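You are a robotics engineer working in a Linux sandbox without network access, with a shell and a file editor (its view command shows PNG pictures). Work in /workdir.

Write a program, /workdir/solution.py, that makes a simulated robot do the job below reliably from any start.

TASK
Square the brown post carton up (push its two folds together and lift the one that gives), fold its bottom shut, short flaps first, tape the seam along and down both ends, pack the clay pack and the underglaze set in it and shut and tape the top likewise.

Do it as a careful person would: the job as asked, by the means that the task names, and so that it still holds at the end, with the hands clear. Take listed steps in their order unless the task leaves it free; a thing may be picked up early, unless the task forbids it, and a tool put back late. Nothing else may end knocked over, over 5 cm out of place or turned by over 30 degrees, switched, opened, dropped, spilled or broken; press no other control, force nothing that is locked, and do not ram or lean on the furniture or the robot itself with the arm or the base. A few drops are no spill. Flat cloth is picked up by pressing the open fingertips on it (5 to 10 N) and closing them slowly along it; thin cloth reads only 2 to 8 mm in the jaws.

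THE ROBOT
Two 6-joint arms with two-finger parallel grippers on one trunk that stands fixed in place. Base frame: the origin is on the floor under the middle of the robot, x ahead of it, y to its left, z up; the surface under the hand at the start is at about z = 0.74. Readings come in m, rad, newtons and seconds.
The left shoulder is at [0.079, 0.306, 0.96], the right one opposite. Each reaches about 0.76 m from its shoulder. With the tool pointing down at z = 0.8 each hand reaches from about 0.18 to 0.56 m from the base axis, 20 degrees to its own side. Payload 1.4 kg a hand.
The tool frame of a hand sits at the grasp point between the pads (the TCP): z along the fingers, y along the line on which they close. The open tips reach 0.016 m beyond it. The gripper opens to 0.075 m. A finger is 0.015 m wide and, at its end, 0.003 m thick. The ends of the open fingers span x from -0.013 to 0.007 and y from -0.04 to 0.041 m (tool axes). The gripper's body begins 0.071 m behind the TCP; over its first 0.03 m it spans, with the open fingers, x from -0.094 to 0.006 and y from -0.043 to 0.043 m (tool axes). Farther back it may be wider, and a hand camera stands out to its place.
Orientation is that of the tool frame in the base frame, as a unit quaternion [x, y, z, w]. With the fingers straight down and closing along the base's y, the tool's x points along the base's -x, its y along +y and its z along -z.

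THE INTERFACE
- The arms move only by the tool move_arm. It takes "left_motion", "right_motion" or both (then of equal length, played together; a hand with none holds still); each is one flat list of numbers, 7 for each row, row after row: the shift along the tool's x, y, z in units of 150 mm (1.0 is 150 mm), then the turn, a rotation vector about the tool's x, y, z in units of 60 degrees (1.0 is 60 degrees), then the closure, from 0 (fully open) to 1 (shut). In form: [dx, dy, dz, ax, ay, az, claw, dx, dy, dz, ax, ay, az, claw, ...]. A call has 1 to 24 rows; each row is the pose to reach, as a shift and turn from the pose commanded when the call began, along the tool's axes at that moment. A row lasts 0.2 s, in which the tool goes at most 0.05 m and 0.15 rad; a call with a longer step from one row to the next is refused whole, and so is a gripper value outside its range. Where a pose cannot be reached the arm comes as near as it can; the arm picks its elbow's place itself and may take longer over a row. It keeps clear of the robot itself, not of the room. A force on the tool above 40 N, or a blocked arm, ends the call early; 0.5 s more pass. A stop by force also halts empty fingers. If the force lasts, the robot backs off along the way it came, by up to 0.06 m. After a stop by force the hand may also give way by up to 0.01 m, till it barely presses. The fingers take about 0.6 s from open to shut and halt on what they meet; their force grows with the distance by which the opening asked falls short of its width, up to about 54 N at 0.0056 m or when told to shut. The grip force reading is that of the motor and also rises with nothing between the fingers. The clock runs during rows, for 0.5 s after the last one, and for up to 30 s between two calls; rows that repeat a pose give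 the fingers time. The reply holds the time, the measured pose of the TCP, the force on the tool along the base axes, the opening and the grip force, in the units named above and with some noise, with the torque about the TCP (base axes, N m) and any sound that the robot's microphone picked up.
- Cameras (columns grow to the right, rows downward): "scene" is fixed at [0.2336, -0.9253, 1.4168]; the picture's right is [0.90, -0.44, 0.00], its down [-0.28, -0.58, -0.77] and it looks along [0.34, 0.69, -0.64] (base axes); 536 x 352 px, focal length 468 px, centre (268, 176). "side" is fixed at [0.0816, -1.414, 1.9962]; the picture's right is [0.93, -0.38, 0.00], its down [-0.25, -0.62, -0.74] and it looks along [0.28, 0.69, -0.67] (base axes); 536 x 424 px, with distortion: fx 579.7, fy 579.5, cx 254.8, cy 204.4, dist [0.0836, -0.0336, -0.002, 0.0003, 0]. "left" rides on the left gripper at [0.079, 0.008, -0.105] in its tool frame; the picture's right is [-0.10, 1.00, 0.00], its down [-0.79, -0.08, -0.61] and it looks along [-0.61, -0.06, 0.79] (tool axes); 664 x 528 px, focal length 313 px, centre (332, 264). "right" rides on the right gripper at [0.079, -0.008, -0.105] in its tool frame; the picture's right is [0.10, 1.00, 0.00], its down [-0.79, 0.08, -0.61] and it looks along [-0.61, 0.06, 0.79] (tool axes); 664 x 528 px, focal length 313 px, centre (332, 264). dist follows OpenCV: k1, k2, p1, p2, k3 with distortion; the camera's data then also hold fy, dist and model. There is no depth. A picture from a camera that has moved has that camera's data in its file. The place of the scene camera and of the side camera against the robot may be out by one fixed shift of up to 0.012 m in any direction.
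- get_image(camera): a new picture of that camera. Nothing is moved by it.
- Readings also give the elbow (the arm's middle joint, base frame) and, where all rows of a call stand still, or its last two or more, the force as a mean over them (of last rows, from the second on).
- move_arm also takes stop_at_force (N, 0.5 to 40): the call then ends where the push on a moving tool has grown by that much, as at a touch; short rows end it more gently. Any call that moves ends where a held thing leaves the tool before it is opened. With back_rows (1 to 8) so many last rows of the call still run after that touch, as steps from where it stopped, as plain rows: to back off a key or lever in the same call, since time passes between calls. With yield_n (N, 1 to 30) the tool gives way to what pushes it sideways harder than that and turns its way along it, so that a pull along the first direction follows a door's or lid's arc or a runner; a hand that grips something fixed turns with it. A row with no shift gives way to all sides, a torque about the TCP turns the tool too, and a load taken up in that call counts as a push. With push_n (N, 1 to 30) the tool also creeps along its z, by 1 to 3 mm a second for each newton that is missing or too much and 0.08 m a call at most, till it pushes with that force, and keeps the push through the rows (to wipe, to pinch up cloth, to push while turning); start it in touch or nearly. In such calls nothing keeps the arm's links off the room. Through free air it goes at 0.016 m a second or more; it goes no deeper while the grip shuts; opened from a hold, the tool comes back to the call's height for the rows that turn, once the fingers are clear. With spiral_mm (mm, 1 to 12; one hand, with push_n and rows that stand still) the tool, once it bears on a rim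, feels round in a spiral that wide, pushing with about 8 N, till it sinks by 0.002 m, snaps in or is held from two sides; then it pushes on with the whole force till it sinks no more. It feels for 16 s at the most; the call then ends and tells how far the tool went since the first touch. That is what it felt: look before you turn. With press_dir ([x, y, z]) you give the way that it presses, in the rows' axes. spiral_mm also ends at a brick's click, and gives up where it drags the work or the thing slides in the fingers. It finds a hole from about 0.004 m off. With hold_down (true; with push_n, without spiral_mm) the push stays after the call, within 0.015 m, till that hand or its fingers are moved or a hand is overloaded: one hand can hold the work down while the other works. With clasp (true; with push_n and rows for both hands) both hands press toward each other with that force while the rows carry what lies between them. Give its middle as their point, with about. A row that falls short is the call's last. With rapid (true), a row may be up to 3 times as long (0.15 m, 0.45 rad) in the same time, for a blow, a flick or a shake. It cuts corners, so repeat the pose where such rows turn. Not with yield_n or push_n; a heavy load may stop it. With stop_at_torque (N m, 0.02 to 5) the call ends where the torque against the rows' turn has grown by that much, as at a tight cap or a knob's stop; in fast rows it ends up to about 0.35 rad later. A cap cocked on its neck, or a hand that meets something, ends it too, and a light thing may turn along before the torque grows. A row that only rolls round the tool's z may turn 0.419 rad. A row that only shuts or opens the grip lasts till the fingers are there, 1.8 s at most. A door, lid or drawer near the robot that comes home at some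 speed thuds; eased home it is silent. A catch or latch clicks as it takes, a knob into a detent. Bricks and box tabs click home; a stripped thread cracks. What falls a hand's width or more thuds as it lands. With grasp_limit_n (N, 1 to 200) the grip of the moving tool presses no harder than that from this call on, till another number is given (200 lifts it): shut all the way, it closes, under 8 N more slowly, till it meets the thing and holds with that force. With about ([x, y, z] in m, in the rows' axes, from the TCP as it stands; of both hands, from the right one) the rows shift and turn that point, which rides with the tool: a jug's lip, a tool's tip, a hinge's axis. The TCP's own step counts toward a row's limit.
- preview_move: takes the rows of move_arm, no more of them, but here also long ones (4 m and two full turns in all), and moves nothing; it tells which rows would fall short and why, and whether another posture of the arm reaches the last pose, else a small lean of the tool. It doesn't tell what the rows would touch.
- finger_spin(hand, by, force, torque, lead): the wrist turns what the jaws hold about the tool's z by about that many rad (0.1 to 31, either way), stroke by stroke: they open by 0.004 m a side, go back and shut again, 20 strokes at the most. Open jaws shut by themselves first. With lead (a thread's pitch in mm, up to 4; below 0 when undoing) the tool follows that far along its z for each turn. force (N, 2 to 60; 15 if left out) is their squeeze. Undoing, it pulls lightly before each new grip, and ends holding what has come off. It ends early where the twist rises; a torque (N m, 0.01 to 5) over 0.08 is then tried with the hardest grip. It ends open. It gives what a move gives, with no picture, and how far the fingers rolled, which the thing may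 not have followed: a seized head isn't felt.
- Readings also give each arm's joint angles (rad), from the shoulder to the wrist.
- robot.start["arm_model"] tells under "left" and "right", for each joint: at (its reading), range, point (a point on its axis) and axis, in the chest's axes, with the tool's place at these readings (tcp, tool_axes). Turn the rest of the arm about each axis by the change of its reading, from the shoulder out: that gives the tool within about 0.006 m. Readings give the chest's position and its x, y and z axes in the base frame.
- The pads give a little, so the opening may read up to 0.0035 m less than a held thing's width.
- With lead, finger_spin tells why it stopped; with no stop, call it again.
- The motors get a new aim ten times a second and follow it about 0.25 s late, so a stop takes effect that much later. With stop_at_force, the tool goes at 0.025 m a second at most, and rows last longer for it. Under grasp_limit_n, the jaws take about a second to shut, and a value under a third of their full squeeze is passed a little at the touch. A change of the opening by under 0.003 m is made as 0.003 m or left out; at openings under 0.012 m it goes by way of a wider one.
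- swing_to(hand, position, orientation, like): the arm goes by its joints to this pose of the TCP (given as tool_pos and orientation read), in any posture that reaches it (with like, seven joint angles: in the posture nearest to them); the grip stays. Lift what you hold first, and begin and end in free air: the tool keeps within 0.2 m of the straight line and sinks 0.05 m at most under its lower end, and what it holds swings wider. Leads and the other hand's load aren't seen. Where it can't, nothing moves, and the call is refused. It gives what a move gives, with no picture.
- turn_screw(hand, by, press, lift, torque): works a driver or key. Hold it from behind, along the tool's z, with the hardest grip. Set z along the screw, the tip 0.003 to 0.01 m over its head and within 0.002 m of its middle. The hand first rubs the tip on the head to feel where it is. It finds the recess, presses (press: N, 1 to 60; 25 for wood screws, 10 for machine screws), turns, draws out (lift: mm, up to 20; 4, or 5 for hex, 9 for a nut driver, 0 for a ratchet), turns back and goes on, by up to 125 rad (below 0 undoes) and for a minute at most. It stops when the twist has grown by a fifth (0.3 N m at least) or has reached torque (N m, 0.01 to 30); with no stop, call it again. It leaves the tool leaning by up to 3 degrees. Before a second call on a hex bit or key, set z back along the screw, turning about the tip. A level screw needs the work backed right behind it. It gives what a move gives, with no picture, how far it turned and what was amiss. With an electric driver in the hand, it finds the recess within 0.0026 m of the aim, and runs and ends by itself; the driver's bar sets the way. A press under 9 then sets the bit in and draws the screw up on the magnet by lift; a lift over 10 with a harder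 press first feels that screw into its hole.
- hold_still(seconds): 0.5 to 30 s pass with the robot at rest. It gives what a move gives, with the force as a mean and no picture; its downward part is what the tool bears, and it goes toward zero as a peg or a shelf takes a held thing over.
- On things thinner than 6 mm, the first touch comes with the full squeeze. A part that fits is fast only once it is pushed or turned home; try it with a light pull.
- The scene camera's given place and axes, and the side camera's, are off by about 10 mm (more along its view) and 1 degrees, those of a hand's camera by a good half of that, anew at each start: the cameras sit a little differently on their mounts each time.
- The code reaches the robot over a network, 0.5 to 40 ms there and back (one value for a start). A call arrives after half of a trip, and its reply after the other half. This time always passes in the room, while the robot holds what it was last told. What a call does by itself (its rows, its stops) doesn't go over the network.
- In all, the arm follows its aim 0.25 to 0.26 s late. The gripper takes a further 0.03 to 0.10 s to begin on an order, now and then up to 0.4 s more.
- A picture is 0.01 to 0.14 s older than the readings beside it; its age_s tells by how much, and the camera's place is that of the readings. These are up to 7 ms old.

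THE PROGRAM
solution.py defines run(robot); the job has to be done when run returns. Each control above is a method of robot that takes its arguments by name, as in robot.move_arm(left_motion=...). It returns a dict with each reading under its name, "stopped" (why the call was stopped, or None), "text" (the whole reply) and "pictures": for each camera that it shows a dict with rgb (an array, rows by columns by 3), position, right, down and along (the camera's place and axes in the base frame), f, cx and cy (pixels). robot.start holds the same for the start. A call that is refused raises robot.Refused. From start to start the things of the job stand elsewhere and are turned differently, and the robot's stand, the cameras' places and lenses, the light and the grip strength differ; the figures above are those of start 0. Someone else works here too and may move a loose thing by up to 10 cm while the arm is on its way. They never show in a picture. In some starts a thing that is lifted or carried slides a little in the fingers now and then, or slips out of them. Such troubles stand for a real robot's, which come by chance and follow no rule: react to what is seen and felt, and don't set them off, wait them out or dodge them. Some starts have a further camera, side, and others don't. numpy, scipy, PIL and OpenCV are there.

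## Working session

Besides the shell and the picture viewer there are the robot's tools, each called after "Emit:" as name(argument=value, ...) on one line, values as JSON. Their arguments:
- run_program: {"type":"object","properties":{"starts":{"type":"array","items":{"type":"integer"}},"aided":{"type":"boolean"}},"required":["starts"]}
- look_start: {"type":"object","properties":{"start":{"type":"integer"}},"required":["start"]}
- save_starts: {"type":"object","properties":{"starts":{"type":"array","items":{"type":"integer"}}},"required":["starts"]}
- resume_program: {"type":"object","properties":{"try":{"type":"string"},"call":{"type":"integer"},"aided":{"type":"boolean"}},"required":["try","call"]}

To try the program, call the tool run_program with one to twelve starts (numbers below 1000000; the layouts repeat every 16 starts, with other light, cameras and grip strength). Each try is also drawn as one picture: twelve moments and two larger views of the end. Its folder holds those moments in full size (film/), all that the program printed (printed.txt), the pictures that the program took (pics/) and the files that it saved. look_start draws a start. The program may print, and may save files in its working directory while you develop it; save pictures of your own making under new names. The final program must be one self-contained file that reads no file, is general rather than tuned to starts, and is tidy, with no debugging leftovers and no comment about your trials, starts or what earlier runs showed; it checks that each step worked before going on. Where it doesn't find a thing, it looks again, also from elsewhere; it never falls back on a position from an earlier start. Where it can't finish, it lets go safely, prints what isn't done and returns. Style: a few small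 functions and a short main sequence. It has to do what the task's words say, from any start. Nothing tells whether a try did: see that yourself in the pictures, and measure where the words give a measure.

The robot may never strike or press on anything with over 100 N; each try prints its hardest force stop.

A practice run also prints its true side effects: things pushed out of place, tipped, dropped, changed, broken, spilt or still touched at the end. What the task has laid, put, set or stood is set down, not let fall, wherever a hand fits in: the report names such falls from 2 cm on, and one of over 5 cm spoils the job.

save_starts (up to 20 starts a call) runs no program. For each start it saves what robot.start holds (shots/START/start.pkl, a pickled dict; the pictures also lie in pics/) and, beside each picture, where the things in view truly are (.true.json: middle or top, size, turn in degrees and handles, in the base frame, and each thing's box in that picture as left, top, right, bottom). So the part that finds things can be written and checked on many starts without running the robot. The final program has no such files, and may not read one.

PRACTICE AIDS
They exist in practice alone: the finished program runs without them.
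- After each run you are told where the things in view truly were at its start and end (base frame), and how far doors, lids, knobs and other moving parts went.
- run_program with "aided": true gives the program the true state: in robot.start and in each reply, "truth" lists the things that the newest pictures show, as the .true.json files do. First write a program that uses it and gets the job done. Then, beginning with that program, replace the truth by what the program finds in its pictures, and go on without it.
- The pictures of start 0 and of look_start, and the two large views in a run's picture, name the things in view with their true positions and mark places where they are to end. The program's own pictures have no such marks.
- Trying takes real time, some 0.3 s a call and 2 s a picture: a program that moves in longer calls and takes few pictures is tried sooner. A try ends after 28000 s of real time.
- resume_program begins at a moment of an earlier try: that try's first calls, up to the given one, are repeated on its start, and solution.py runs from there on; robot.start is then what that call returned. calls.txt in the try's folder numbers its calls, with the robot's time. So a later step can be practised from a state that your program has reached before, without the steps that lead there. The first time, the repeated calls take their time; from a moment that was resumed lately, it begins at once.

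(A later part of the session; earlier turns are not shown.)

Emit:
run_program(starts=[0,1,2,3,5,6], aided=true)

```text
start 0: the program ran to its end; ended at 336 s after 212 calls; force stops 0; side effects: none; picture: runs/059_start0/film.png
truly, at the start (base frame, m): brown post carton middle [0.484, -0.213, 0.742], turned -57.0 degrees; clay pack middle [0.518, 0.013, 0.757], turned 63.0 degrees; brown post carton inside top [0.446, -0.237, 0.818], turned -57.0 degrees; underglaze set middle [0.677, -0.013, 0.758], turned 25.0 degrees; brown post carton left bottom flap middle [0.394, -0.23, 0.748], turned to 0.0 degrees (shut 90.0, open 0.0); brown post carton front bottom flap middle [0.409, -0.261, 0.742], turned to 0.0 degrees (shut 90.0, open 0.0); brown post carton left wall middle [0.465, -0.183, 0.748], turned to 2.0 degrees (shut 90.0, open 0.0); brown post carton back bottom flap middle [0.491, -0.387, 0.751], turned to 0.0 degrees (shut 90.0, open 0.0); brown post carton right bottom flap middle [0.514, -0.414, 0.744], turned to -0.0 degrees (shut 90.0, open 0.0); brown post carton back wall middle [0.566, -0.339, 0.751], turned to 178.0 degrees (shut 90.0, open 0.0); brown post carton left top flap middle [0.536, -0.137, 0.748], turned to 0.0 degrees (shut 90.0, open 0.0); brown post carton front top flap middle [0.558, -0.164, 0.742], turned to 0.0 degrees (shut 90.0, open 0.0); brown post carton back top flap middle [0.64, -0.29, 0.751], turned to 0.0 degrees (shut 90.0, open 0.0); red tape gun middle [0.53, -0.615, 0.769], turned 9.0 degrees
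truly, at the end (base frame, m): brown post carton middle [0.484, -0.213, 0.742], turned -57.0 degrees; clay pack middle [0.42, 0.196, 0.757], turned 180.0 degrees; brown post carton inside top [0.446, -0.237, 0.818], turned -57.0 degrees; underglaze set middle [0.678, -0.013, 0.758], turned 25.0 degrees; brown post carton left bottom flap middle [0.394, -0.23, 0.748], turned to 0.0 degrees (shut 90.0, open 0.0); brown post carton left wall middle [0.465, -0.183, 0.748], turned to 2.0 degrees (shut 90.0, open 0.0); brown post carton front bottom flap middle [0.409, -0.261, 0.742], turned to 0.0 degrees (shut 90.0, open 0.0); brown post carton left top flap middle [0.536, -0.137, 0.748], turned to 0.0 degrees (shut 90.0, open 0.0); brown post carton front top flap middle [0.558, -0.164, 0.742], turned to 0.0 degrees (shut 90.0, open 0.0); brown post carton back bottom flap middle [0.491, -0.387, 0.751], turned to 0.0 degrees (shut 90.0, open 0.0)
truly, parts that move: brown post carton left bottom flap turns from 90 (shut) to 0 (open) degrees: 0 at the start, 0 to 0 on the way, 0 at the end; brown post carton front bottom flap turns from 90 (shut) to 0 (open) degrees: 0 at the start, 0 to 0 on the way, 0 at the end; brown post carton left wall turns from 90 (shut) to 0 (open) degrees: 2 at the start, 2 to 2 on the way, 2 at the end; brown post carton back bottom flap turns from 90 (shut) to 0 (open) degrees: 0 at the start, 0 to 0 on the way, 0 at the end; brown post carton right bottom flap turns from 90 (shut) to 0 (open) degrees: -0 at the start, -0 to -0 on the way, -0 at the end; brown post carton back wall turns from 90 (shut) to 0 (open) degrees: 178 at the start, 178 to 178 on the way, 178 at the end; brown post carton left top flap turns from 90 (shut) to 0 (open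) degrees: 0 at the start, 0 to 0 on the way, 0 at the end; brown post carton front top flap turns from 90 (shut) to 0 (open) degrees: 0 at the start, 0 to 0 on the way, 0 at the end
moving the clay pack aside: stopped in row 4 (left hand): the arm was blocked (hand on something outside); the commanded pose is now the measured one
moving the clay pack aside: stopped in row 4 (left hand): the arm was blocked (hand on something outside); the commanded pose is now the measured one
moving the clay pack aside: stopped in row 5 (left hand): the arm was blocked (hand on something outside); the commanded pose is now the measured one
moving the underglaze set aside: stopped in row 5 (left hand): the arm was blocked (hand on something outside); the commanded pose is now the measured
moving the underglaze set aside: stopped in row 5 (left hand): the arm was blocked (hand on something outside); the commanded pose is now the measured
moving the underglaze set aside: stopped in row 5 (left hand): the arm was blocked (hand on something outside); the commanded pose is now the measured
moving the underglaze set aside: stopped in row 5 (left hand): the arm was blocked (hand on something outside); the commanded pose is now the measured
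moving the underglaze set aside: stopped in row 5 (left hand): the arm was blocked (hand on something outside); the commanded pose is now the measured
FAILED make_room moving the underglaze set aside did not work
END 212 336

start 1: the program ran to its end; ended at 1052 s after 680 calls; force stops 1, the hardest at 40 N; side effects: none; picture: runs/059_start1/film.png
truly, at the start (base frame, m): brown post carton middle [0.477, -0.072, 0.742], turned -81.0 degrees; clay pack middle [0.678, 0.081, 0.757], turned 160.0 degrees; brown post carton inside top [0.433, -0.078, 0.818], turned -81.0 degrees; underglaze set middle [0.514, 0.229, 0.758], turned -112.0 degrees; brown post carton right bottom flap middle [0.42, -0.267, 0.744], turned to -0.0 degrees (shut 90.0, open 0.0); brown post carton back bottom flap middle [0.411, -0.233, 0.751], turned to 0.0 degrees (shut 90.0, open 0.0); brown post carton right wall middle [0.504, -0.255, 0.744], turned to 2.0 degrees (shut 90.0, open 0.0); red tape gun middle [0.557, -0.564, 0.769], turned 15.0 degrees; brown post carton back wall middle [0.499, -0.22, 0.751], turned to 178.0 degrees (shut 90.0, open 0.0)
truly, at the end (base frame, m): brown post carton middle [0.393, 0.034, 0.792], turned 83.0 degrees; clay pack middle [0.435, 0.014, 0.763], turned 83.0 degrees; brown post carton inside top [0.469, 0.025, 0.748], turned 83.0 degrees; underglaze set middle [0.494, 0.008, 0.765], turned 85.0 degrees; brown post carton front top flap middle [0.423, 0.031, 0.866], turned to 52.3 degrees (shut 90.0, open 0.0); brown post carton right top flap middle [0.478, 0.099, 0.841], turned to 87.1 degrees (shut 90.0, open 0.0); brown post carton left top flap middle [0.46, -0.047, 0.841], turned to 87.5 degrees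 (shut 90.0, open 0.0); brown post carton back top flap middle [0.528, 0.02, 0.877], turned to 27.8 degrees (shut 90.0, open 0.0); brown post carton left wall middle [0.456, -0.085, 0.792], turned to 89.5 degrees (shut 90.0, open 0.0); brown post carton right wall middle [0.482, 0.137, 0.792], turned to 89.5 degrees (shut 90.0, open 0.0); brown post carton left bottom flap middle [0.46, -0.047, 0.745], turned to 89.7 degrees (shut 90.0, open 0.0); brown post carton front bottom flap middle [0.431, 0.03, 0.742], turned to 90.0 degrees (shut 90.0, open 0.0); brown post carton back wall middle [0.546, 0.018, 0.792], turned to 90.5 degrees (shut 90.0, open 0.0); brown post carton back bottom flap middle [0.508, 0.022, 0.742], turned to 90.0 degrees (shut 90.0, open 0.0)
truly, parts that move: brown post carton right bottom flap turns from 90 (shut) to 0 (open) degrees: -0 at the start, -0 to 143.2 on the way, 89.7 at the end; brown post carton back bottom flap turns from 90 (shut) to 0 (open) degrees: 0 at the start, -10.3 to 90.3 on the way, 90 at the end; brown post carton right wall turns from 90 (shut) to 0 (open) degrees: 2 at the start, 2 to 132.7 on the way, 89.5 at the end; brown post carton back wall turns from 90 (shut) to 0 (open) degrees: 178 at the start, 47.3 to 178 on the way, 90.5 at the end; brown post carton front bottom flap turns from 90 (shut) to 0 (open) degrees: 0 at the start, -0.1 to 90.3 on the way, 90 at the end; brown post carton left bottom flap turns from 90 (shut) to 0 (open) degrees: 0 at the start, -0.1 to 143.2 on the way, 89.7 at the end; brown post carton left wall turns from 90 (shut) to 0 (open) degrees: 2 at the start, 2 to 132.7 on the way, 89.5 at the end; brown post carton back top flap turns from 90 (shut) to 0 (open) degrees: 0 at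 the start, -11.4 to 62.6 on the way, 27.8 at the end
moving the clay pack aside: the fingers did not get round the clay pack
moving the clay pack aside: the fingers did not get round the clay pack
moving the clay pack aside: the clay pack is no longer where it was
taping: the long flaps did not go down
taping: the long flaps did not go down
taping: the long flaps did not go down
taping: a hand could not get there
FAILED tape_seam taping did not work
END 680 1052

start 2: the program ran to its end; ended at 63 s after 37 calls; force stops 0; side effects: none; picture: runs/059_start2/film.png
truly, at the start (base frame, m): brown post carton middle [0.49, -0.216, 0.742], turned -79.0 degrees; clay pack middle [0.457, -0.005, 0.757], turned 34.0 degrees; brown post carton inside top [0.447, -0.225, 0.818], turned -79.0 degrees; underglaze set middle [0.485, 0.131, 0.758], turned -155.0 degrees; brown post carton front bottom flap middle [0.403, -0.234, 0.742], turned to 0.0 degrees (shut 90.0, open 0.0); brown post carton left bottom flap middle [0.4, -0.198, 0.748], turned to 0.0 degrees (shut 90.0, open 0.0); brown post carton back bottom flap middle [0.432, -0.381, 0.751], turned to 0.0 degrees (shut 90.0, open 0.0); brown post carton right bottom flap middle [0.443, -0.414, 0.744], turned to -0.0 degrees (shut 90.0, open 0.0); brown post carton left wall middle [0.483, -0.182, 0.748], turned to 2.0 degrees (shut 90.0, open 0.0); brown post carton back wall middle [0.519, -0.363, 0.751], turned to 178.0 degrees (shut 90.0, open 0.0); brown post carton right wall middle [0.526, -0.398, 0.744], turned to 2.0 degrees (shut 90.0, open 0.0); brown post carton left top flap middle [0.567, -0.165, 0.748], turned to 0.0 degrees (shut 90.0, open 0.0); brown post carton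 front top flap middle [0.577, -0.199, 0.742], turned to 0.0 degrees (shut 90.0, open 0.0); brown post carton back top flap middle [0.607, -0.346, 0.751], turned to 0.0 degrees (shut 90.0, open 0.0); brown post carton right top flap middle [0.61, -0.381, 0.744], turned to -0.0 degrees (shut 90.0, open 0.0); red tape gun middle [0.461, -0.655, 0.769], turned 31.0 degrees
truly, at the end (base frame, m): brown post carton middle [0.49, -0.216, 0.742], turned -79.0 degrees; clay pack middle [0.457, -0.005, 0.757], turned 34.0 degrees; brown post carton inside top [0.447, -0.225, 0.818], turned -79.0 degrees; underglaze set middle [0.485, 0.131, 0.758], turned -155.0 degrees; brown post carton left bottom flap middle [0.4, -0.198, 0.748], turned to 0.0 degrees (shut 90.0, open 0.0); brown post carton front bottom flap middle [0.403, -0.234, 0.742], turned to 0.0 degrees (shut 90.0, open 0.0); brown post carton left wall middle [0.483, -0.182, 0.748], turned to 2.0 degrees (shut 90.0, open 0.0); brown post carton back bottom flap middle [0.432, -0.381, 0.751], turned to 0.0 degrees (shut 90.0, open 0.0); brown post carton left top flap middle [0.567, -0.165, 0.748], turned to 0.0 degrees (shut 90.0, open 0.0); brown post carton front top flap middle [0.577, -0.199, 0.742], turned to 0.0 degrees (shut 90.0, open 0.0)
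truly, parts that move: brown post carton front bottom flap turns from 90 (shut) to 0 (open) degrees: 0 at the start, 0 to 0 on the way, 0 at the end; brown post carton left bottom flap turns from 90 (shut) to 0 (open) degrees: 0 at the start, 0 to 0 on the way, 0 at the end; brown post carton back bottom flap turns from 90 (shut) to 0 (open) degrees: 0 at the start, 0 to 0 on the way, 0 at the end; brown post carton right bottom flap turns from 90 (shut) to 0 (open) degrees: -0 at the start, -0 to -0 on the way, -0 at the end; brown post carton left wall turns from 90 (shut) to 0 (open) degrees: 2 at the start, 2 to 2 on the way, 2 at the end; brown post carton back wall turns from 90 (shut) to 0 (open) degrees: 178 at the start, 178 to 178 on the way, 178 at the end; brown post carton right wall turns from 90 (shut) to 0 (open) degrees: 2 at the start, 2 to 2 on the way, 2 at the end; brown post carton left top flap turns from 90 (shut) to 0 (open) degrees: 0 at the start, 0 to 0 on the way, 0 at the end
FAILED get_bearings the carton was not found
END 37 63

start 3: the program ran to its end; ended at 187 s after 119 calls; force stops 0; side effects: none; picture: runs/059_start3/film.png
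truly, at the start (base frame, m): brown post carton middle [0.525, -0.16, 0.742], turned -90.0 degrees; clay pack middle [0.399, 0.032, 0.757], turned 96.0 degrees; brown post carton inside top [0.48, -0.16, 0.818], turned -90.0 degrees; underglaze set middle [0.585, 0.172, 0.758], turned 21.0 degrees; brown post carton back bottom flap middle [0.436, -0.31, 0.751], turned to 0.0 degrees (shut 90.0, open 0.0); brown post carton front bottom flap middle [0.436, -0.16, 0.742], turned to 0.0 degrees (shut 90.0, open 0.0); brown post carton left bottom flap middle [0.44, -0.125, 0.748], turned to 0.0 degrees (shut 90.0, open 0.0); brown post carton back wall middle [0.525, -0.31, 0.751], turned to 178.0 degrees (shut 90.0, open 0.0); brown post carton left wall middle [0.525, -0.125, 0.748], turned to 2.0 degrees (shut 90.0, open 0.0); brown post carton back top flap middle [0.614, -0.31, 0.751], turned to 0.0 degrees (shut 90.0, open 0.0); brown post carton front top flap middle [0.614, -0.16, 0.742], turned to 0.0 degrees (shut 90.0, open 0.0); brown post carton left top flap middle [0.61, -0.125, 0.748], turned to 0.0 degrees (shut 90.0, open 0.0); red tape gun middle [0.554, -0.581, 0.769], turned 10.0 degrees
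truly, at the end (base frame, m): brown post carton middle [0.525, -0.16, 0.742], turned -90.0 degrees; clay pack middle [0.409, 0.235, 0.757], turned -180.0 degrees; brown post carton inside top [0.48, -0.16, 0.818], turned -90.0 degrees; underglaze set middle [0.55, 0.237, 0.758], turned 1.0 degrees; brown post carton left bottom flap middle [0.44, -0.125, 0.748], turned to 0.0 degrees (shut 90.0, open 0.0); brown post carton front bottom flap middle [0.436, -0.16, 0.742], turned to 0.0 degrees (shut 90.0, open 0.0); brown post carton back bottom flap middle [0.436, -0.31, 0.751], turned to 0.0 degrees (shut 90.0, open 0.0); brown post carton left wall middle [0.525, -0.125, 0.748], turned to 2.0 degrees (shut 90.0, open 0.0); brown post carton back wall middle [0.525, -0.31, 0.751], turned to 178.0 degrees (shut 90.0, open 0.0); brown post carton left top flap middle [0.61, -0.125, 0.748], turned to 0.0 degrees (shut 90.0, open 0.0); brown post carton front top flap middle [0.614, -0.16, 0.742], turned to 0.0 degrees (shut 90.0, open 0.0)
truly, parts that move: brown post carton back bottom flap turns from 90 (shut) to 0 (open) degrees: 0 at the start, 0 to 0 on the way, 0 at the end; brown post carton front bottom flap turns from 90 (shut) to 0 (open) degrees: 0 at the start, 0 to 0 on the way, 0 at the end; brown post carton left bottom flap turns from 90 (shut) to 0 (open) degrees: 0 at the start, 0 to 0 on the way, 0 at the end; brown post carton back wall turns from 90 (shut) to 0 (open) degrees: 178 at the start, 178 to 178 on the way, 178 at the end; brown post carton left wall turns from 90 (shut) to 0 (open) degrees: 2 at the start, 2 to 2 on the way, 2 at the end; brown post carton back top flap turns from 90 (shut) to 0 (open) degrees: 0 at the start, 0 to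 0 on the way, 0 at the end; brown post carton front top flap turns from 90 (shut) to 0 (open) degrees: 0 at the start, 0 to 0 on the way, 0 at the end; brown post carton left top flap turns from 90 (shut) to 0 (open) degrees: 0 at the start, 0 to 0 on the way, 0 at the end
moving the underglaze set aside: stopped in row 3 (left hand): the held thing left the tool; the commanded pose is now the measured one
FAILED make_room the carton was not found
END 119 187

start 5: the program ran to its end; ended at 627 s after 391 calls; force stops 0; side effects: none; picture: runs/059_start5/film.png
truly, at the start (base frame, m): brown post carton middle [0.422, -0.138, 0.742], turned -101.0 degrees; clay pack middle [0.401, 0.082, 0.757], turned 168.0 degrees; brown post carton inside top [0.378, -0.129, 0.818], turned -101.0 degrees; underglaze set middle [0.43, 0.246, 0.758], turned 173.0 degrees; brown post carton front bottom flap middle [0.334, -0.121, 0.742], turned to 0.0 degrees (shut 90.0, open 0.0); brown post carton left bottom flap middle [0.345, -0.087, 0.748], turned to 0.0 degrees (shut 90.0, open 0.0); brown post carton back bottom flap middle [0.305, -0.268, 0.751], turned to 0.0 degrees (shut 90.0, open 0.0); brown post carton right bottom flap middle [0.303, -0.303, 0.744], turned to -0.0 degrees (shut 90.0, open 0.0); brown post carton left wall middle [0.428, -0.103, 0.748], turned to 2.0 degrees (shut 90.0, open 0.0); brown post carton back wall middle [0.393, -0.285, 0.751], turned to 178.0 degrees (shut 90.0, open 0.0); brown post carton right wall middle [0.386, -0.32, 0.744], turned to 2.0 degrees (shut 90.0, open 0.0); brown post carton left top flap middle [0.512, -0.12, 0.748], turned to 0.0 degrees (shut 90.0, open 0.0); brown post carton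 front top flap middle [0.509, -0.155, 0.742], turned to 0.0 degrees (shut 90.0, open 0.0); brown post carton back top flap middle [0.48, -0.302, 0.751], turned to 0.0 degrees (shut 90.0, open 0.0); brown post carton right top flap middle [0.469, -0.336, 0.744], turned to -0.0 degrees (shut 90.0, open 0.0)
truly, at the end (base frame, m): brown post carton middle [0.273, 0.03, 0.866], turned -110.0 degrees; clay pack middle [0.359, 0.301, 0.757], turned 180.0 degrees; brown post carton inside top [0.345, 0.004, 0.911], turned -110.0 degrees; underglaze set middle [0.499, 0.301, 0.758], turned -180.0 degrees; brown post carton right bottom flap middle [0.32, -0.066, 0.913], turned to 90.0 degrees (shut 90.0, open 0.0); brown post carton left bottom flap middle [0.37, 0.072, 0.913], turned to 90.0 degrees (shut 90.0, open 0.0); brown post carton front bottom flap middle [0.309, 0.017, 0.917], turned to 90.3 degrees (shut 90.0, open 0.0); brown post carton right wall middle [0.307, -0.102, 0.866], turned to 89.4 degrees (shut 90.0, open 0.0); brown post carton back bottom flap middle [0.381, -0.011, 0.917], turned to 90.1 degrees (shut 90.0, open 0.0); brown post carton left wall middle [0.383, 0.108, 0.866], turned to 89.4 degrees (shut 90.0, open 0.0); brown post carton back wall middle [0.417, -0.024, 0.866], turned to 90.6 degrees (shut 90.0, open 0.0); brown post carton right top flap middle [0.307, -0.102, 0.782], turned to -0.0 degrees (shut 90.0, open 0.0); brown post carton left top flap middle [0.383, 0.108, 0.782], turned to -0.0 degrees (shut 90.0, open 0.0); brown post carton front top flap middle [0.274, 0.03, 0.778], turned to 0.8 degrees (shut 90.0, open 0.0); brown post carton back top flap middle [0.416, -0.024, 0.778], turned to 1.2 degrees (shut 90.0,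 open 0.0); red tape gun middle [0.53, -0.35, 0.789], turned 99.0 degrees
truly, parts that move: brown post carton front bottom flap turns from 90 (shut) to 0 (open) degrees: 0 at the start, -0.1 to 90.3 on the way, 90.3 at the end; brown post carton left bottom flap turns from 90 (shut) to 0 (open) degrees: 0 at the start, 0 to 145.2 on the way, 90 at the end; brown post carton back bottom flap turns from 90 (shut) to 0 (open) degrees: 0 at the start, -11.1 to 90.3 on the way, 90.1 at the end; brown post carton right bottom flap turns from 90 (shut) to 0 (open) degrees: -0 at the start, -0 to 144.2 on the way, 90 at the end; brown post carton left wall turns from 90 (shut) to 0 (open) degrees: 2 at the start, 2 to 133.2 on the way, 89.4 at the end; brown post carton back wall turns from 90 (shut) to 0 (open) degrees: 178 at the start, 46.8 to 178 on the way, 90.6 at the end; brown post carton right wall turns from 90 (shut) to 0 (open) degrees: 2 at the start, 2 to 133.2 on the way, 89.4 at the end; brown post carton left top flap turns from 90 (shut) to 0 (open) degrees: 0 at the start, 0 to 0 on the way, -0 at the end
taping: a hand could not get there
taping: the tape gun is no longer where it was
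taping: the tape gun is no longer where it was
taping: the tape gun is no longer where it was
FAILED tape_seam taping did not work
END 391 627

start 6: the program ran to its end; ended at 727 s after 479 calls; force stops 0; side effects: none; picture: runs/059_start6/film.png
truly, at the start (base frame, m): brown post carton middle [0.502, -0.086, 0.742], turned -76.0 degrees; clay pack middle [0.5, 0.28, 0.757], turned -119.0 degrees; brown post carton inside top [0.458, -0.097, 0.818], turned -76.0 degrees; underglaze set middle [0.577, 0.129, 0.758], turned 162.0 degrees; red tape gun middle [0.508, -0.452, 0.769], turned 18.0 degrees; brown post carton right bottom flap middle [0.464, -0.287, 0.744], turned to -0.0 degrees (shut 90.0, open 0.0); brown post carton back bottom flap middle [0.452, -0.254, 0.751], turned to 0.0 degrees (shut 90.0, open 0.0); brown post carton right wall middle [0.547, -0.266, 0.744], turned to 2.0 degrees (shut 90.0, open 0.0); brown post carton back wall middle [0.538, -0.232, 0.751], turned to 178.0 degrees (shut 90.0, open 0.0)
truly, at the end (base frame, m): brown post carton middle [0.533, -0.024, 0.866], turned 89.0 degrees; clay pack middle [0.363, 0.357, 0.757], turned 180.0 degrees; brown post carton inside top [0.457, -0.023, 0.911], turned 89.0 degrees; underglaze set middle [0.504, 0.359, 0.758], turned 180.0 degrees; brown post carton left bottom flap middle [0.456, -0.094, 0.913], turned to 90.0 degrees (shut 90.0, open 0.0); brown post carton right bottom flap middle [0.457, 0.053, 0.913], turned to 90.0 degrees (shut 90.0, open 0.0); brown post carton back bottom flap middle [0.418, -0.018, 0.917], turned to 90.3 degrees (shut 90.0, open 0.0); brown post carton right wall middle [0.458, 0.091, 0.866], turned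 to 88.3 degrees (shut 90.0, open 0.0); brown post carton left wall middle [0.455, -0.132, 0.866], turned to 88.3 degrees (shut 90.0, open 0.0); brown post carton back wall middle [0.38, -0.017, 0.866], turned to 91.7 degrees (shut 90.0, open 0.0); brown post carton front bottom flap middle [0.495, -0.023, 0.917], turned to 90.0 degrees (shut 90.0, open 0.0); brown post carton right top flap middle [0.458, 0.091, 0.782], turned to -0.0 degrees (shut 90.0, open 0.0); brown post carton left top flap middle [0.455, -0.132, 0.782], turned to -0.0 degrees (shut 90.0, open 0.0); brown post carton back top flap middle [0.38, -0.017, 0.778], turned to 0.2 degrees (shut 90.0, open 0.0); red tape gun middle [0.391, -0.402, 0.767], turned 107.0 degrees; brown post carton front top flap middle [0.533, -0.024, 0.778], turned to 0.8 degrees (shut 90.0, open 0.0)
truly, parts that move: brown post carton right bottom flap turns from 90 (shut) to 0 (open) degrees: -0 at the start, -0 to 144.3 on the way, 90 at the end; brown post carton back bottom flap turns from 90 (shut) to 0 (open) degrees: 0 at the start, -10.5 to 90.3 on the way, 90.3 at the end; brown post carton right wall turns from 90 (shut) to 0 (open) degrees: 2 at the start, 2 to 133.3 on the way, 88.3 at the end; brown post carton back wall turns from 90 (shut) to 0 (open) degrees: 178 at the start, 46.7 to 178 on the way, 91.7 at the end; brown post carton left bottom flap turns from 90 (shut) to 0 (open) degrees: 0 at the start, -0.2 to 142.8 on the way, 90 at the end; brown post carton front bottom flap turns from 90 (shut) to 0 (open) degrees: 0 at the start, -0.8 to 90.3 on the way, 90 at the end; brown post carton left wall turns from 90 (shut) to 0 (open) degrees: 2 at the start, 2 to 133.3 on the way, 88.3 at the end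; brown post carton left top flap turns from 90 (shut) to 0 (open) degrees: 0 at the start, 0 to 0 on the way, -0 at the end
moving the underglaze set aside: the fingers did not get round the underglaze set
moving the underglaze set aside: the fingers did not get round the underglaze set
taping: the long flaps did not go down
taping: stopped in row 13 (right hand): the held thing left the tool; the commanded pose is now the measured one
taping: the tape gun is no longer where it was
taping: the tape gun is no longer where it was
taping: the tape gun is no longer where it was
FAILED tape_seam taping did not work
END 479 727
```

```bash
cd /workdir/runs; cut -c1-220 059_start0/log.txt | head -50; echo ======; cut -c1-200 059_start2/log.txt; echo =====; cut -c1-200 059_start3/log.txt
```

```text
CK get_bearings 36 t 40
moving the clay pack aside: stopped in row 4 (left hand): the arm was blocked (hand on something outside); the commanded pose is now the measured one
fit 55 clay p 1 f0.88 s0.69 [524  14  17] y61 err [12 -3  0] y 63.0 
moving the clay pack aside: stopped in row 4 (left hand): the arm was blocked (hand on something outside); the commanded pose is now the measured one
fit 74 clay p 1 f0.88 s0.66 [517  18  17] y59 err [12 -3  0] y 63.0 
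moving the clay pack aside: stopped in row 5 (left hand): the arm was blocked (hand on something outside); the commanded pose is now the measured one
fit 93 clay p 1 f0.89 s0.66 [510  23  17] y61 err [12 -2  0] y 63.0 
fit 97 clay p 1 f1.00 s0.45 [500  32  17] y64 err [2 7 0] y 63.0 
fit 120 clay p 1 f0.94 s0.84 [431 192  17] y-179 err [11 -4  0] y 180.0 
LEAN ('left', 121) (20.7, 0.7, [0.68, -0.01, 0.13], [26.0, 78.0, 14.0, 55.0, 90.0, 0.0])
LEAN ('left', 123) (19.6, 0.7, [0.68, -0.01, 0.08], [26.0, 83.0, 14.0, 50.0, 90.0, 0.0])
LEAN ('left', 124) (19.6, 0.7, [0.68, -0.01, 0.06], [26.0, 85.0, 14.0, 48.0, 90.0, 0.0])
LEAN ('left', 125) (19.6, 0.7, [0.68, -0.01, 0.06], [26.0, 85.0, 14.0, 48.0, 90.0, 0.0])
LEAN ('left', 126) (19.6, 0.7, [0.68, -0.01, 0.06], [26.0, 85.0, 14.0, 48.0, 90.0, 0.0])
LEAN ('left', 127) (19.6, 0.7, [0.68, -0.01, 0.06], [26.0, 85.0, 14.0, 48.0, 90.0, 0.0])
LEAN ('left', 128) (19.8, 0.7, [0.68, -0.01, 0.04], [26.0, 87.0, 14.0, 46.0, 90.0, 0.0])
LEAN ('left', 129) (19.7, 0.7, [0.68, -0.01, 0.05], [26.0, 86.0, 14.0, 47.0, 90.0, 0.0])
moving the underglaze set aside: stopped in row 5 (left hand): the arm was blocked (hand on something outside); the commanded pose is now the measured one
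fit 139 underg 1 f0.98 s0.71 [692 -11  18] y26 err [15  2  0] y 25.0 
LEAN ('left', 140) (21.1, 0.7, [0.68, -0.01, 0.13], [26.0, 78.0, 14.0, 55.0, 90.0, 0.0])
LEAN ('left', 141) (20.0, 0.7, [0.68, -0.01, 0.08], [26.0, 83.0, 14.0, 50.0, 90.0, 0.0])
LEAN ('left', 142) (20.0, 0.7, [0.68, -0.01, 0.06], [26.0, 85.0, 14.0, 48.0, 90.0, 0.0])
LEAN ('left', 143) (20.0, 0.7, [0.68, -0.01, 0.06], [26.0, 85.0, 14.0, 48.0, 90.0, 0.0])
LEAN ('left', 144) (20.0, 0.7, [0.68, -0.01, 0.06], [26.0, 85.0, 14.0, 48.0, 90.0, 0.0])
LEAN ('left', 145) (20.0, 0.7, [0.68, -0.01, 0.06], [26.0, 85.0, 14.0, 48.0, 90.0, 0.0])
LEAN ('left', 146) (20.2, 0.8, [0.68, -0.01, 0.04], [26.0, 87.0, 14.0, 46.0, 90.0, 0.0])
LEAN ('left', 147) (20.1, 0.8, [0.68, -0.01, 0.05], [26.0, 86.0, 14.0, 47.0, 90.0, 0.0])
moving the underglaze set aside: stopped in row 5 (left hand): the arm was blocked (hand on something outside); the commanded pose is now the measured one
fit 157 underg 1 f0.97 s0.79 [690 -13  18] y25 err [13  0  0] y 25.0 
LEAN ('left', 158) (20.9, 0.7, [0.68, -0.01, 0.13], [26.0, 78.0, 14.0, 55.0, 90.0, 0.0])
LEAN ('left', 159) (19.8, 0.7, [0.68, -0.01, 0.08], [26.0, 83.0, 14.0, 50.0, 90.0, 0.0])
LEAN ('left', 160) (19.8, 0.7, [0.68, -0.01, 0.06], [26.0, 85.0, 14.0, 48.0, 90.0, 0.0])
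LEAN ('left', 161) (19.8, 0.7, [0.68, -0.01, 0.06], [26.0, 85.0, 14.0, 48.0, 90.0, 0.0])
LEAN ('left', 162) (19.8, 0.7, [0.68, -0.01, 0.06], [26.0, 85.0, 14.0, 48.0, 90.0, 0.0])
LEAN ('left', 163) (19.8, 0.7, [0.68, -0.01, 0.06], [26.0, 85.0, 14.0, 48.0, 90.0, 0.0])
LEAN ('left', 164) (19.9, 0.8, [0.68, -0.01, 0.04], [26.0, 87.0, 14.0, 46.0, 90.0, 0.0])
LEAN ('left', 165) (19.9, 0.7, [0.68, -0.01, 0.05], [26.0, 86.0, 14.0, 47.0, 90.0, 0.0])
moving the underglaze set aside: stopped in row 5 (left hand): the arm was blocked (hand on something outside); the commanded pose is now the measured one
fit 175 underg 1 f0.98 s0.73 [692 -12  18] y24 err [15  1  0] y 25.0 
LEAN ('left', 176) (21.3, 0.7, [0.68, -0.01, 0.13], [26.0, 78.0, 14.0, 55.0, 90.0, 0.0])
LEAN ('left', 177) (20.2, 0.7, [0.68, -0.01, 0.08], [26.0, 83.0, 14.0, 50.0, 90.0, 0.0])
LEAN ('left', 178) (20.2, 0.8, [0.68, -0.01, 0.06], [26.0, 85.0, 14.0, 48.0, 90.0, 0.0])
LEAN ('left', 179) (20.2, 0.8, [0.68, -0.01, 0.06], [26.0, 85.0, 14.0, 48.0, 90.0, 0.0])
LEAN ('left', 180) (20.2, 0.8, [0.68, -0.01, 0.06], [26.0, 85.0, 14.0, 48.0, 90.0, 0.0])
LEAN ('left', 181) (20.2, 0.8, [0.68, -0.01, 0.06], [26.0, 85.0, 14.0, 48.0, 90.0, 0.0])
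LEAN ('left', 182) (20.4, 0.8, [0.68, -0.01, 0.04], [26.0, 87.0, 14.0, 46.0, 90.0, 0.0])
LEAN ('left', 183) (20.3, 0.8, [0.68, -0.01, 0.05], [26.0, 86.0, 14.0, 47.0, 90.0, 0.0])
moving the underglaze set aside: stopped in row 5 (left hand): the arm was blocked (hand on something outside); the commanded pose is now the measured one
fit 193 underg 1 f0.97 s0.76 [691 -11  18] y25 err [13  2  0] y 25.0 
LEAN ('left', 194) (20.8, 0.7, [0.68, -0.01, 0.13], [26.0, 78.0, 14.0, 55.0, 90.0, 0.0])
======
fit 36 carton 0 f0.89 s0.24 [ 494 -213   78] y-90 err [4 3 0] y -79.0 [2 0 0 0 0 0 0 0 0]
    true lw=2 | [0.49, -0.216, 0.742] y-79 t0 
FAILED get_bearings the carton was not found
END 37 63
=====
CK get_bearings 36 t 39
fit 40 underg 1 f0.99 s0.80 [561 160  18] y20 err [-24 -12   0] y 21.0 
moving the underglaze set aside: stopped in row 3 (left hand): the held thing left the tool; the commanded pose is now the measured one
fit 59 underg 1 f0.98 s0.72 [547 163  18] y19 err [-31 -11   0] y 21.0 
fit 63 underg 1 f0.98 s0.78 [551 161  18] y21 err [-27 -13   0] y 21.0 
fit 84 underg 1 f0.96 s0.79 [523 226  18] y-0 err [-27 -11   0] y 1.0 
fit 88 clay p 1 f0.96 s0.64 [367  18  17] y97 err [-32 -14   0] y 96.0 
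fit 109 clay p 1 f0.95 s0.75 [380 225  17] y-180 err [-29 -10   0] y -180.0 
fit 112 carton 0 f0.88 s0.52 [ 493 -172   78] y-91 err [-32 -12   0] y -90.0 [2 0 0 0 0 0 0 0 0]
    true | [0.525, -0.16, 0.742] y-90 t0 
fit 112 carton 0 f0.88 s0.51 [ 491 -173   78] y-91 err [-34 -13   0] y -90.0 [2 0 0 0 0 0 0 0 0]
    true | [0.525, -0.16, 0.742] y-90 t0 
fit 115 carton 0 f0.86 s0.50 [ 493 -172   78] y-91 err [-32 -12   0] y -90.0 [2 0 0 0 0 0 0 0 0]
    true | [0.525, -0.16, 0.742] y-90 t0 
fit 115 carton 0 f0.87 s0.49 [ 495 -165   78] y-91 err [-30  -5   0] y -90.0 [2 0 0 0 0 0 0 0 0]
    true | [0.525, -0.16, 0.742] y-90 t0 
fit 118 carton 0 f0.86 s0.47 [ 493 -172   78] y-91 err [-32 -12   0] y -90.0 [2 0 0 0 0 0 0 0 0]
    true | [0.525, -0.16, 0.742] y-90 t0 
fit 118 carton 0 f0.86 s0.46 [ 495 -165   78] y-91 err [-30  -5   0] y -90.0 [2 0 0 0 0 0 0 0 0]
    true | [0.525, -0.16, 0.742] y-90 t0 
FAILED make_room the carton was not found
END 119 187
```

View /workdir/runs/059_start0/film.png

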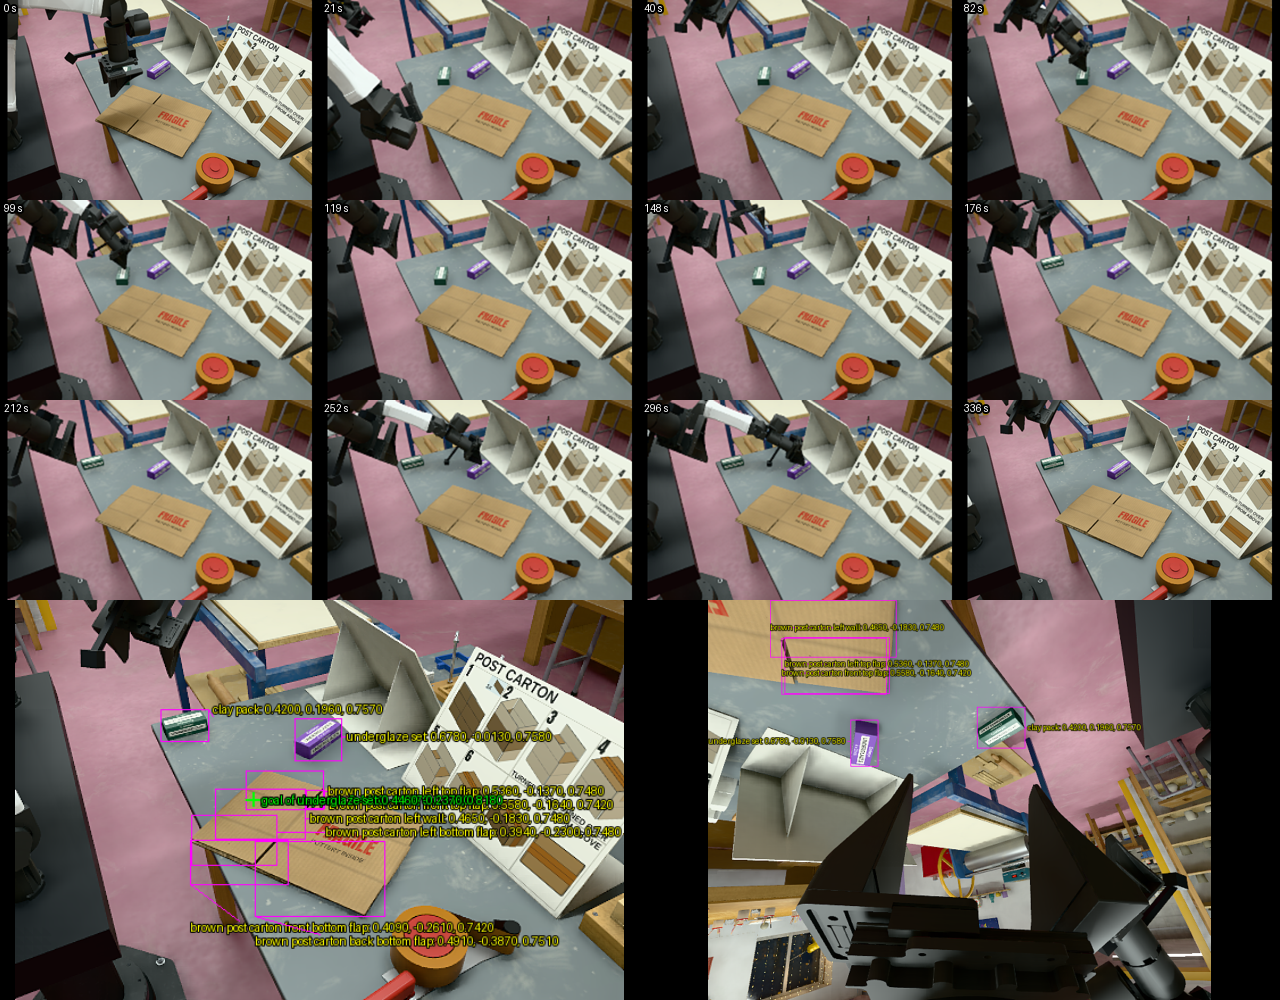

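```bash
cd /workdir/src; cat off.py; cat ../dev/mon.py
```

```text
"""offline helpers"""
import glob, pickle, sys, time, os
import numpy as np
exec(''.join(open(f).read() for f in sorted(glob.glob('/workdir/src/p[0-9]_*.py'))))
np.set_printoptions(precision=4, suppress=True, linewidth=200)
class Fake:
    def __init__(s, start): s.start = start
    def get_image(s, camera): return s.reply
def fakebot(start=None):
    return Bot(Fake(start or pickle.load(open('/workdir/shots/4/start.pkl', 'rb'))))
def loadviews(b, path, keepC=True):
    L, extra = pickle.load(open(path, 'rb')); out = []
    for d in L:
        r = dict(b.robot.start); r[d['hand'] + '_joint angles'] = np.insert(d['read'], 2, 0)
        r['pictures'] = {d['hand']: dict(rgb=cv2.imdecode(d['png'], 1), f=d['f'], cx=d['centre'][0] + .5, cy=d['centre'][1] + .5)}
        b.robot.reply = r; getattr(b, d['hand']).read = d['read']; v = View(getattr(b, d['hand'])); out.append(v)
        if keepC: v.C = d['C']
    return out
def save(ims, cols=3, sc=1.0):
    ims = [cv2.resize(i, None, fx=sc, fy=sc, interpolation=cv2.INTER_AREA if sc < 1 else cv2.INTER_CUBIC) for i in ims]
    h = max(i.shape[0] for i in ims); w = max(i.shape[1] for i in ims); cols = min(cols, len(ims))
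    out = np.zeros((h * ((len(ims) + cols - 1) // cols), w * cols, 3), np.uint8)
    for k, i in enumerate(ims): out[k // cols * h:k // cols * h + i.shape[0], k % cols * w:k % cols * w + i.shape[1]] = i
    cv2.imwrite('/workdir/v/a.png', out[:, :, ::-1]); print(out.shape)
def loadcal(path):
    start, T = pickle.load(open(path + '/survey.pkl', 'rb'))[1]
    b = fakebot(start); V = loadviews(b, path + '/survey.pkl'); Cs, E = pickle.load(open(path + '/cal.pk', 'rb'))
    for v, C in zip(V, Cs): v.C = C
    for a, e in zip(b.arms, E): a.zero, a.base, a.skew = e
    return b, V, T
def draw(v, *things):
    im = v.rgb.copy()
    for t in things:
        x = np.zeros(6 + len(t.joints)); E = t.shape(x, t.edges); F = t.shape(x, t.faces)
        P = np.vstack([np.linspace(a, b, int(norm(b - a) / 0.004) + 2) for a, b in E])
        for u in v.project(P[~hidden(P, F, v.C[:3, 3])]):
            if (u > 0).all() and (u < [663, 527]).all(): im[int(u[1] + .5), int(u[0] + .5)] = (0, 255, 255)
    return im
def desc(t): return f"{t.name[:6]} {(t.T[:3, 3] * 1000).round(1)} yaw {np.degrees(heading(t.T)):.1f} z-axis {np.degrees(t.T[:2, 2]).round(2)} {np.degrees(t.joints).round().astype(int) if len(t.joints) else ''}"
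def things(b):
    b.things = b.carton, b.gun, *b.packs = Carton(), Gun(), Pack('clay', [.1, .052, .034], GREEN, 3), Pack('glaze', [.12, .045, .036], PURPLE, 2)
class OV(View):
    def __init__(s, d, n):
        s.__dict__.update(d); s.n = n; s.rgb = cv2.imdecode(d['png'], 1); s.free = cv2.imdecode(d['free'], 0); s.arm = type('A', (), dict(grey=d['grey'], name=d['hand'], side=1 if d['hand'] == 'right' else -1))
        r, g, b = np.log(cv2.GaussianBlur(s.rgb.astype(np.float32), (0, 0), 0.7) + 25).transpose(2, 0, 1); s.tone = np.dstack([r - b, 2 * g - r - b, 0.2 * (r + g + b)])
def run_dir(r): return sorted(glob.glob('/workdir/runs/%s*' % ('' if r == 'last' else r)))[-1]
def loadfits(r):
    V, F = pickle.load(open(run_dir(r) + '/views.pkl', 'rb')); return {n: OV(d, n) for n, d in V.items()}, F
def make(name, state):
    t = Carton() if name == 'carton' else Gun() if name == 'tape gun' else Pack(name, [.1, .052, .034], GREEN, 3) if 'clay' in name else Pack(name, [.12, .045, .036], PURPLE, 1.5)
    t.T, t.joints = state[0].copy(), state[1].copy(); return t
def tint(v, t):
    im = draw(v, t); m = t.mask(v); e = (m > 0) & (cv2.erode(m, np.ones((3, 3))) == 0); im[e] = (255, 255, 0); return im
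def crop(v, t, im, n=330):
    c = v.project(t.T[:3, 3]); x, y = np.clip(c - n // 2, 0, [664 - n, 528 - n]).astype(int); return im[y:y + n, x:x + n]
def refit(V, f, spread=None):
    t = make(f[0], f[2]); r = t.fit([V[n] for n in f[1]], *([spread] if spread is not None else f[4])); print(f[1][-1], int(r), f'f{t.filled:.2f} s{t.sharp:.2f}', desc(t)); return t
DEV = True
#!/usr/bin/env python3
"""mon.py run_dir|last pattern[,pattern] [cols] [scale] : montage to v/a.png"""
import sys, glob, cv2, numpy as np, os
d = sys.argv[1]
if d == 'last': d = sorted(glob.glob('/workdir/runs/*'))[-1]
elif not os.path.isdir(d): d = sorted(glob.glob('/workdir/runs/%s*' % d))[-1]
fs = []
for p in sys.argv[2].split(','):
    sl = slice(None)
    if '@' in p:
        p, s = p.split('@'); sl = slice(*[int(x) if x else None for x in s.split(':')])
    fs += sorted(glob.glob(f'{d}/{p}.png') or glob.glob(f'{d}/pics/*{p}.png'))[sl]
cols = int(sys.argv[3]) if len(sys.argv) > 3 else 3
sc = float(sys.argv[4]) if len(sys.argv) > 4 else 1
crop = [int(x) for x in sys.argv[5].split(',')] if len(sys.argv) > 5 else None
ims = []
for f in fs:
    im = cv2.imread(f)
    if crop: im = im[crop[1]:crop[3], crop[0]:crop[2]]
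    im = cv2.resize(im, None, fx=sc, fy=sc, interpolation=cv2.INTER_AREA if sc < 1 else cv2.INTER_CUBIC)
    cv2.putText(im, os.path.basename(f)[:-4], (3, 14), 0, 0.5, (0, 255, 255), 1); ims.append(im)
h = max(i.shape[0] for i in ims); w = max(i.shape[1] for i in ims)
cols = min(cols, len(ims))
out = np.zeros((h * ((len(ims) + cols - 1) // cols), w * cols, 3), np.uint8)
for k, i in enumerate(ims): out[k // cols * h:k // cols * h + i.shape[0], k % cols * w:k % cols * w + i.shape[1]] = i
cv2.imwrite('/workdir/v/a.png', out); print(d, len(ims), out.shape)
```

```bash
cd /workdir/runs; sed -n 36,50p 059_start0/calls.txt | cut -c1-200; echo ======; grep -v '^LEAN' 059_start1/log.txt | cut -c1-170 | grep -v '^NOTE.*rip' | awk 'NR<16 || /CK (fill|stand|turn)/{p=1} /CK make_room/{p=0} /CK fill/{p=1} p' | head -90
```

```text
36 39.8 s get_image
37 71.0 s move_arm
38 73.5 s move_arm
39 74.5 s move_arm
40 75.4 s move_arm
41 76.1 s move_arm
42 76.8 s move_arm
43 77.5 s move_arm
44 79.0 s move_arm
45 80.1 s move_arm
46 81.9 s move_arm
47 82.6 s swing_to
48 83.3 s swing_to
49 85.0 s move_arm
50 86.2 s move_arm
======
CK get_bearings 36 t 38
fit 40 underg 1 f0.96 s0.62 [499 228  18] y69 err [-15  -1   0] y -112.0 
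fit 63 underg 1 f0.90 s0.75 [408 317  18] y-1 err [-15   2   0] y 180.0 
fit 67 clay p 1 f1.00 s0.56 [679  74  17] y-21 err [ 1 -7  0] y 160.0 
moving the clay pack aside: the fingers did not get round the clay pack
fit 84 clay p 1 f0.95 s0.80 [661  82  17] y-19 err [-17   1   0] y 160.0 
fit 88 clay p 1 f0.99 s0.87 [678  76  17] y-20 err [ 0 -5  0] y 160.0 
moving the clay pack aside: the fingers did not get round the clay pack
fit 103 clay p 1 f0.98 s0.59 [660  82  17] y-16 err [-18   1   0] y 160.0 
fit 107 clay p 1 f1.00 s0.48 [688  67  17] y-20 err [ 10 -14   0] y 160.0 
moving the clay pack aside: the clay pack is no longer where it was
fit 114 clay p 1 f0.96 s0.75 [662  81  17] y-19 err [-16   0   0] y 160.0 
fit 118 clay p 1 f1.00 s0.50 [675  78  17] y-17 err [-3 -3  0] y 160.0 
fit 139 clay p 1 f0.90 s0.71 [538 316  17] y-4 err [-17   2   0] y 177.0 
fit 142 carton 1 f0.95 s0.61 [462 -72  78] y-81 err [-15   0   0] y -81.0 [2 0 0 0 0 0 0 0 0]
    true lw=2 | [0.477, -0.072, 0.742] y-81 t0 
fit 159 carton 1 f0.94 s0.64 [488 -28  78] y-89 err [-16   0   0] y -89.0 [2 0 0 0 0 0 0 0 0]
    true lw=2 | [0.504, -0.028, 0.742] y-89 t0 
CK turn_over 449 t 697
fit 451 clay p 1 f0.89 s0.71 [536 317  17] y-5 err [-19   3   0] y 177.0 
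fit 455 clay p 1 f0.95 s0.48 [537 312  17] y-3 err [-18  -2   0] y 177.0 
above L [430  -6 192] F[ 5 -3 -2] R [ 279 -227  310] F[0 0 0]  bb=90 fb=90 lb=90 rb=90 lw=87 | [0.393, 0.018, 0.792] y90 t90 
in L [423   3  83] F[-1  0 -2] R [ 279 -227  310] F[0 0 0]  bb=90 fb=90 lb=90 rb=90 lw=87 | [0.384, 0.018, 0.792] y91 t90 
fit 486 carton 1 f0.96 s0.65 [443  19  54] y91 err [-17   0   1] y 91.0 [87 90 90 90 90  0  0  0  0]
    true fb=90 lb=90 rb=90 lw=87 | [0.384, 0.018, 0.792] y91 t90 
inside 0.1971153846153846
fit 490 underg 1 f0.89 s0.74 [407 316  18] y-1 err [-16   1   0] y 180.0 
fit 494 underg 1 f0.95 s0.54 [409 316  18] y0 err [-14   1   0] y 180.0 
above L [477   4 194] F[ 0 -1 -3] R [ 280 -229  308] F[0 0 0]  bb=90 fb=90 lb=90 rb=90 lw=87 | [0.384, 0.018, 0.792] y91 t90 
in L [476   6  85] F[-1  1 -1] R [ 280 -229  308] F[0 0 0]  bb=90 fb=90 lb=90 rb=90 lw=87 | [0.386, 0.018, 0.792] y91 t90 
fit 524 carton 1 f0.96 s0.73 [444  19  54] y91 err [-18   0   1] y 91.0 [87 90 90 90 90  0  0  0  0]
    true fb=90 lb=90 rb=90 lw=87 | [0.386, 0.018, 0.792] y91 t90 
inside 0.21634615384615385
CK fill 526 t 797
short 90 L [447  73 130] F[-2  3  4] R [442 -24 128] F[-4 -2  3]  bb=90 fb=90 lb=90 rb=90 lt=66 rt=62 lw=87 | [0.386, 0.018, 0.792] y91 t90 
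short in L [447  84  46] F[ 2 -4  3] R [452 -36  52] F[0 3 4]  bb=90 fb=90 lb=90 rb=90 lt=136 rt=141 lw=87 | [0.386, 0.018, 0.792] y91 t90 
fit 538 carton 1 f0.95 s0.69 [447  17  54] y91 err [-16  -2   1] y 91.0 [87 90 90 90 90  0 95  0 86]
    true fb=90 lb=90 lt=82 rt=92 lw=87 | [0.386, 0.018, 0.792] y91 t90 
CK short 538 t 834
fit 563 carton 1 f0.95 s0.67 [442  28  54] y88 err [-18   2   1] y 87.0 [91 90 90 90 90 53 95 38 86]
    true fb=90 lb=90 rb=90 bt=36 ft=49 lt=87 rt=87 lw=90 | [0.384, 0.029, 0.792] y87 t90 
CK shut_flaps2 563 t 879
held L [423 130 103] F[ 2  4 19] R [ 279 -230  310] F[0 0 1]  bb=90 fb=90 lb=90 rb=90 bt=35 ft=63 lt=88 rt=88 lw=90 | [0.391, 0.034, 0.792] y84 t90 
taping: the long flaps did not go down
fit 576 tape g 1 f0.89 s0.75 [ 541 -555   29] y23 err [-14   2   0] y 21.0 
fit 579 carton 1 f0.95 s0.67 [449  29  54] y85 err [-18   2   1] y 84.0 [91 90 90 90 90 53 95 38 86]
    true fb=90 lb=90 bt=35 ft=49 lt=87 rt=87 lw=90 | [0.391, 0.034, 0.792] y84 t90 
held L [437 128 101] F[ 0  3 20] R [ 278 -223  310] F[1 0 1]  bb=90 fb=90 lb=90 bt=35 ft=85 lt=89 rt=92 lw=90 | [0.391, 0.034, 0.792] y84 t90 
taping: the long flaps did not go down
fit 593 tape g 1 f0.88 s0.74 [ 542 -553   29] y23 err [-13   4   0] y 21.0 
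fit 596 carton 1 f0.95 s0.71 [450  29  54] y84 err [-17   3   1] y 84.0 [91 90 90 90 90 53 95 38 86]
    true fb=90 lb=90 bt=35 ft=50 lt=87 rt=87 lw=90 | [0.391, 0.034, 0.792] y84 t90 
held L [440 133 100] F[ 0  4 18] R [ 279 -222  311] F[ 0 -1  2]  bb=90 fb=90 lb=90 bt=35 ft=81 lt=89 rt=89 lw=90 | [0.392, 0.034, 0.792] y84 t90 
taping: the long flaps did not go down
fit 612 tape g 1 f0.90 s0.72 [ 541 -553   29] y23 err [-14   4   0] y 21.0 
fit 615 carton 1 f0.95 s0.68 [449  30  54] y84 err [-19   4   1] y 84.0 [91 90 90 90 90 53 95 38 86]
    true fb=90 lb=90 bt=35 ft=50 lt=87 rt=87 lw=90 | [0.392, 0.034, 0.792] y84 t90 
held L [440 133  99] F[ 1  4 18] R [ 279 -223  310] F[1 0 1]  bb=90 fb=90 lb=90 bt=34 ft=82 lt=89 rt=89 lw=90 | [0.392, 0.035, 0.792] y83 t90 
fit 630 tape g 1 f0.97 s0.76 [ 544 -552   29] y22 err [-11   5   0] y 21.0 
wall roller [120  -2 -50] F [-3. -7. -5.] gun err [-17.   7.  -5.]  bb=90 fb=90 lb=90 bt=34 ft=82 lt=89 rt=89 lw=90 | [0.393, 0.034, 0.792] y83 t90 
up roller [121   8 -14] F [-4. -6. -6.] gun err [-17.   6.  -5.]  bb=90 fb=90 lb=90 bt=34 ft=82 lt=89 rt=89 lw=90 | [0.393, 0.034, 0.792] y83 t90 
top roller [78  4 13] F [-1. -3. -5.] gun err [-18.   2.  -5.]  bb=90 fb=90 lb=90 bt=32 ft=83 lt=89 rt=89 lw=90 | [0.393, 0.034, 0.792] y83 t90 
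NOTE 652 right hand out of reach, approached as far as the arm can: row 15 (row 15: the arm would meet the other arm; short by 0.007 m and 0.017 rad)
taping: a hand could not get there
fit 676 tape g 1 f0.92 s0.72 [ 541 -550   29] y23 err [-14   5   0] y 22.0 
fit 679 carton 1 f0.96 s0.44 [450  29  54] y84 err [-19   3   1] y 83.0 [91 90 90 90 90 90 90 90 90]
    true fb=90 lb=90 bt=28 ft=52 lt=88 rt=87 lw=90 | [0.393, 0.034, 0.792] y83 t90 
FAILED tape_seam taping did not work
END 680 1052
```

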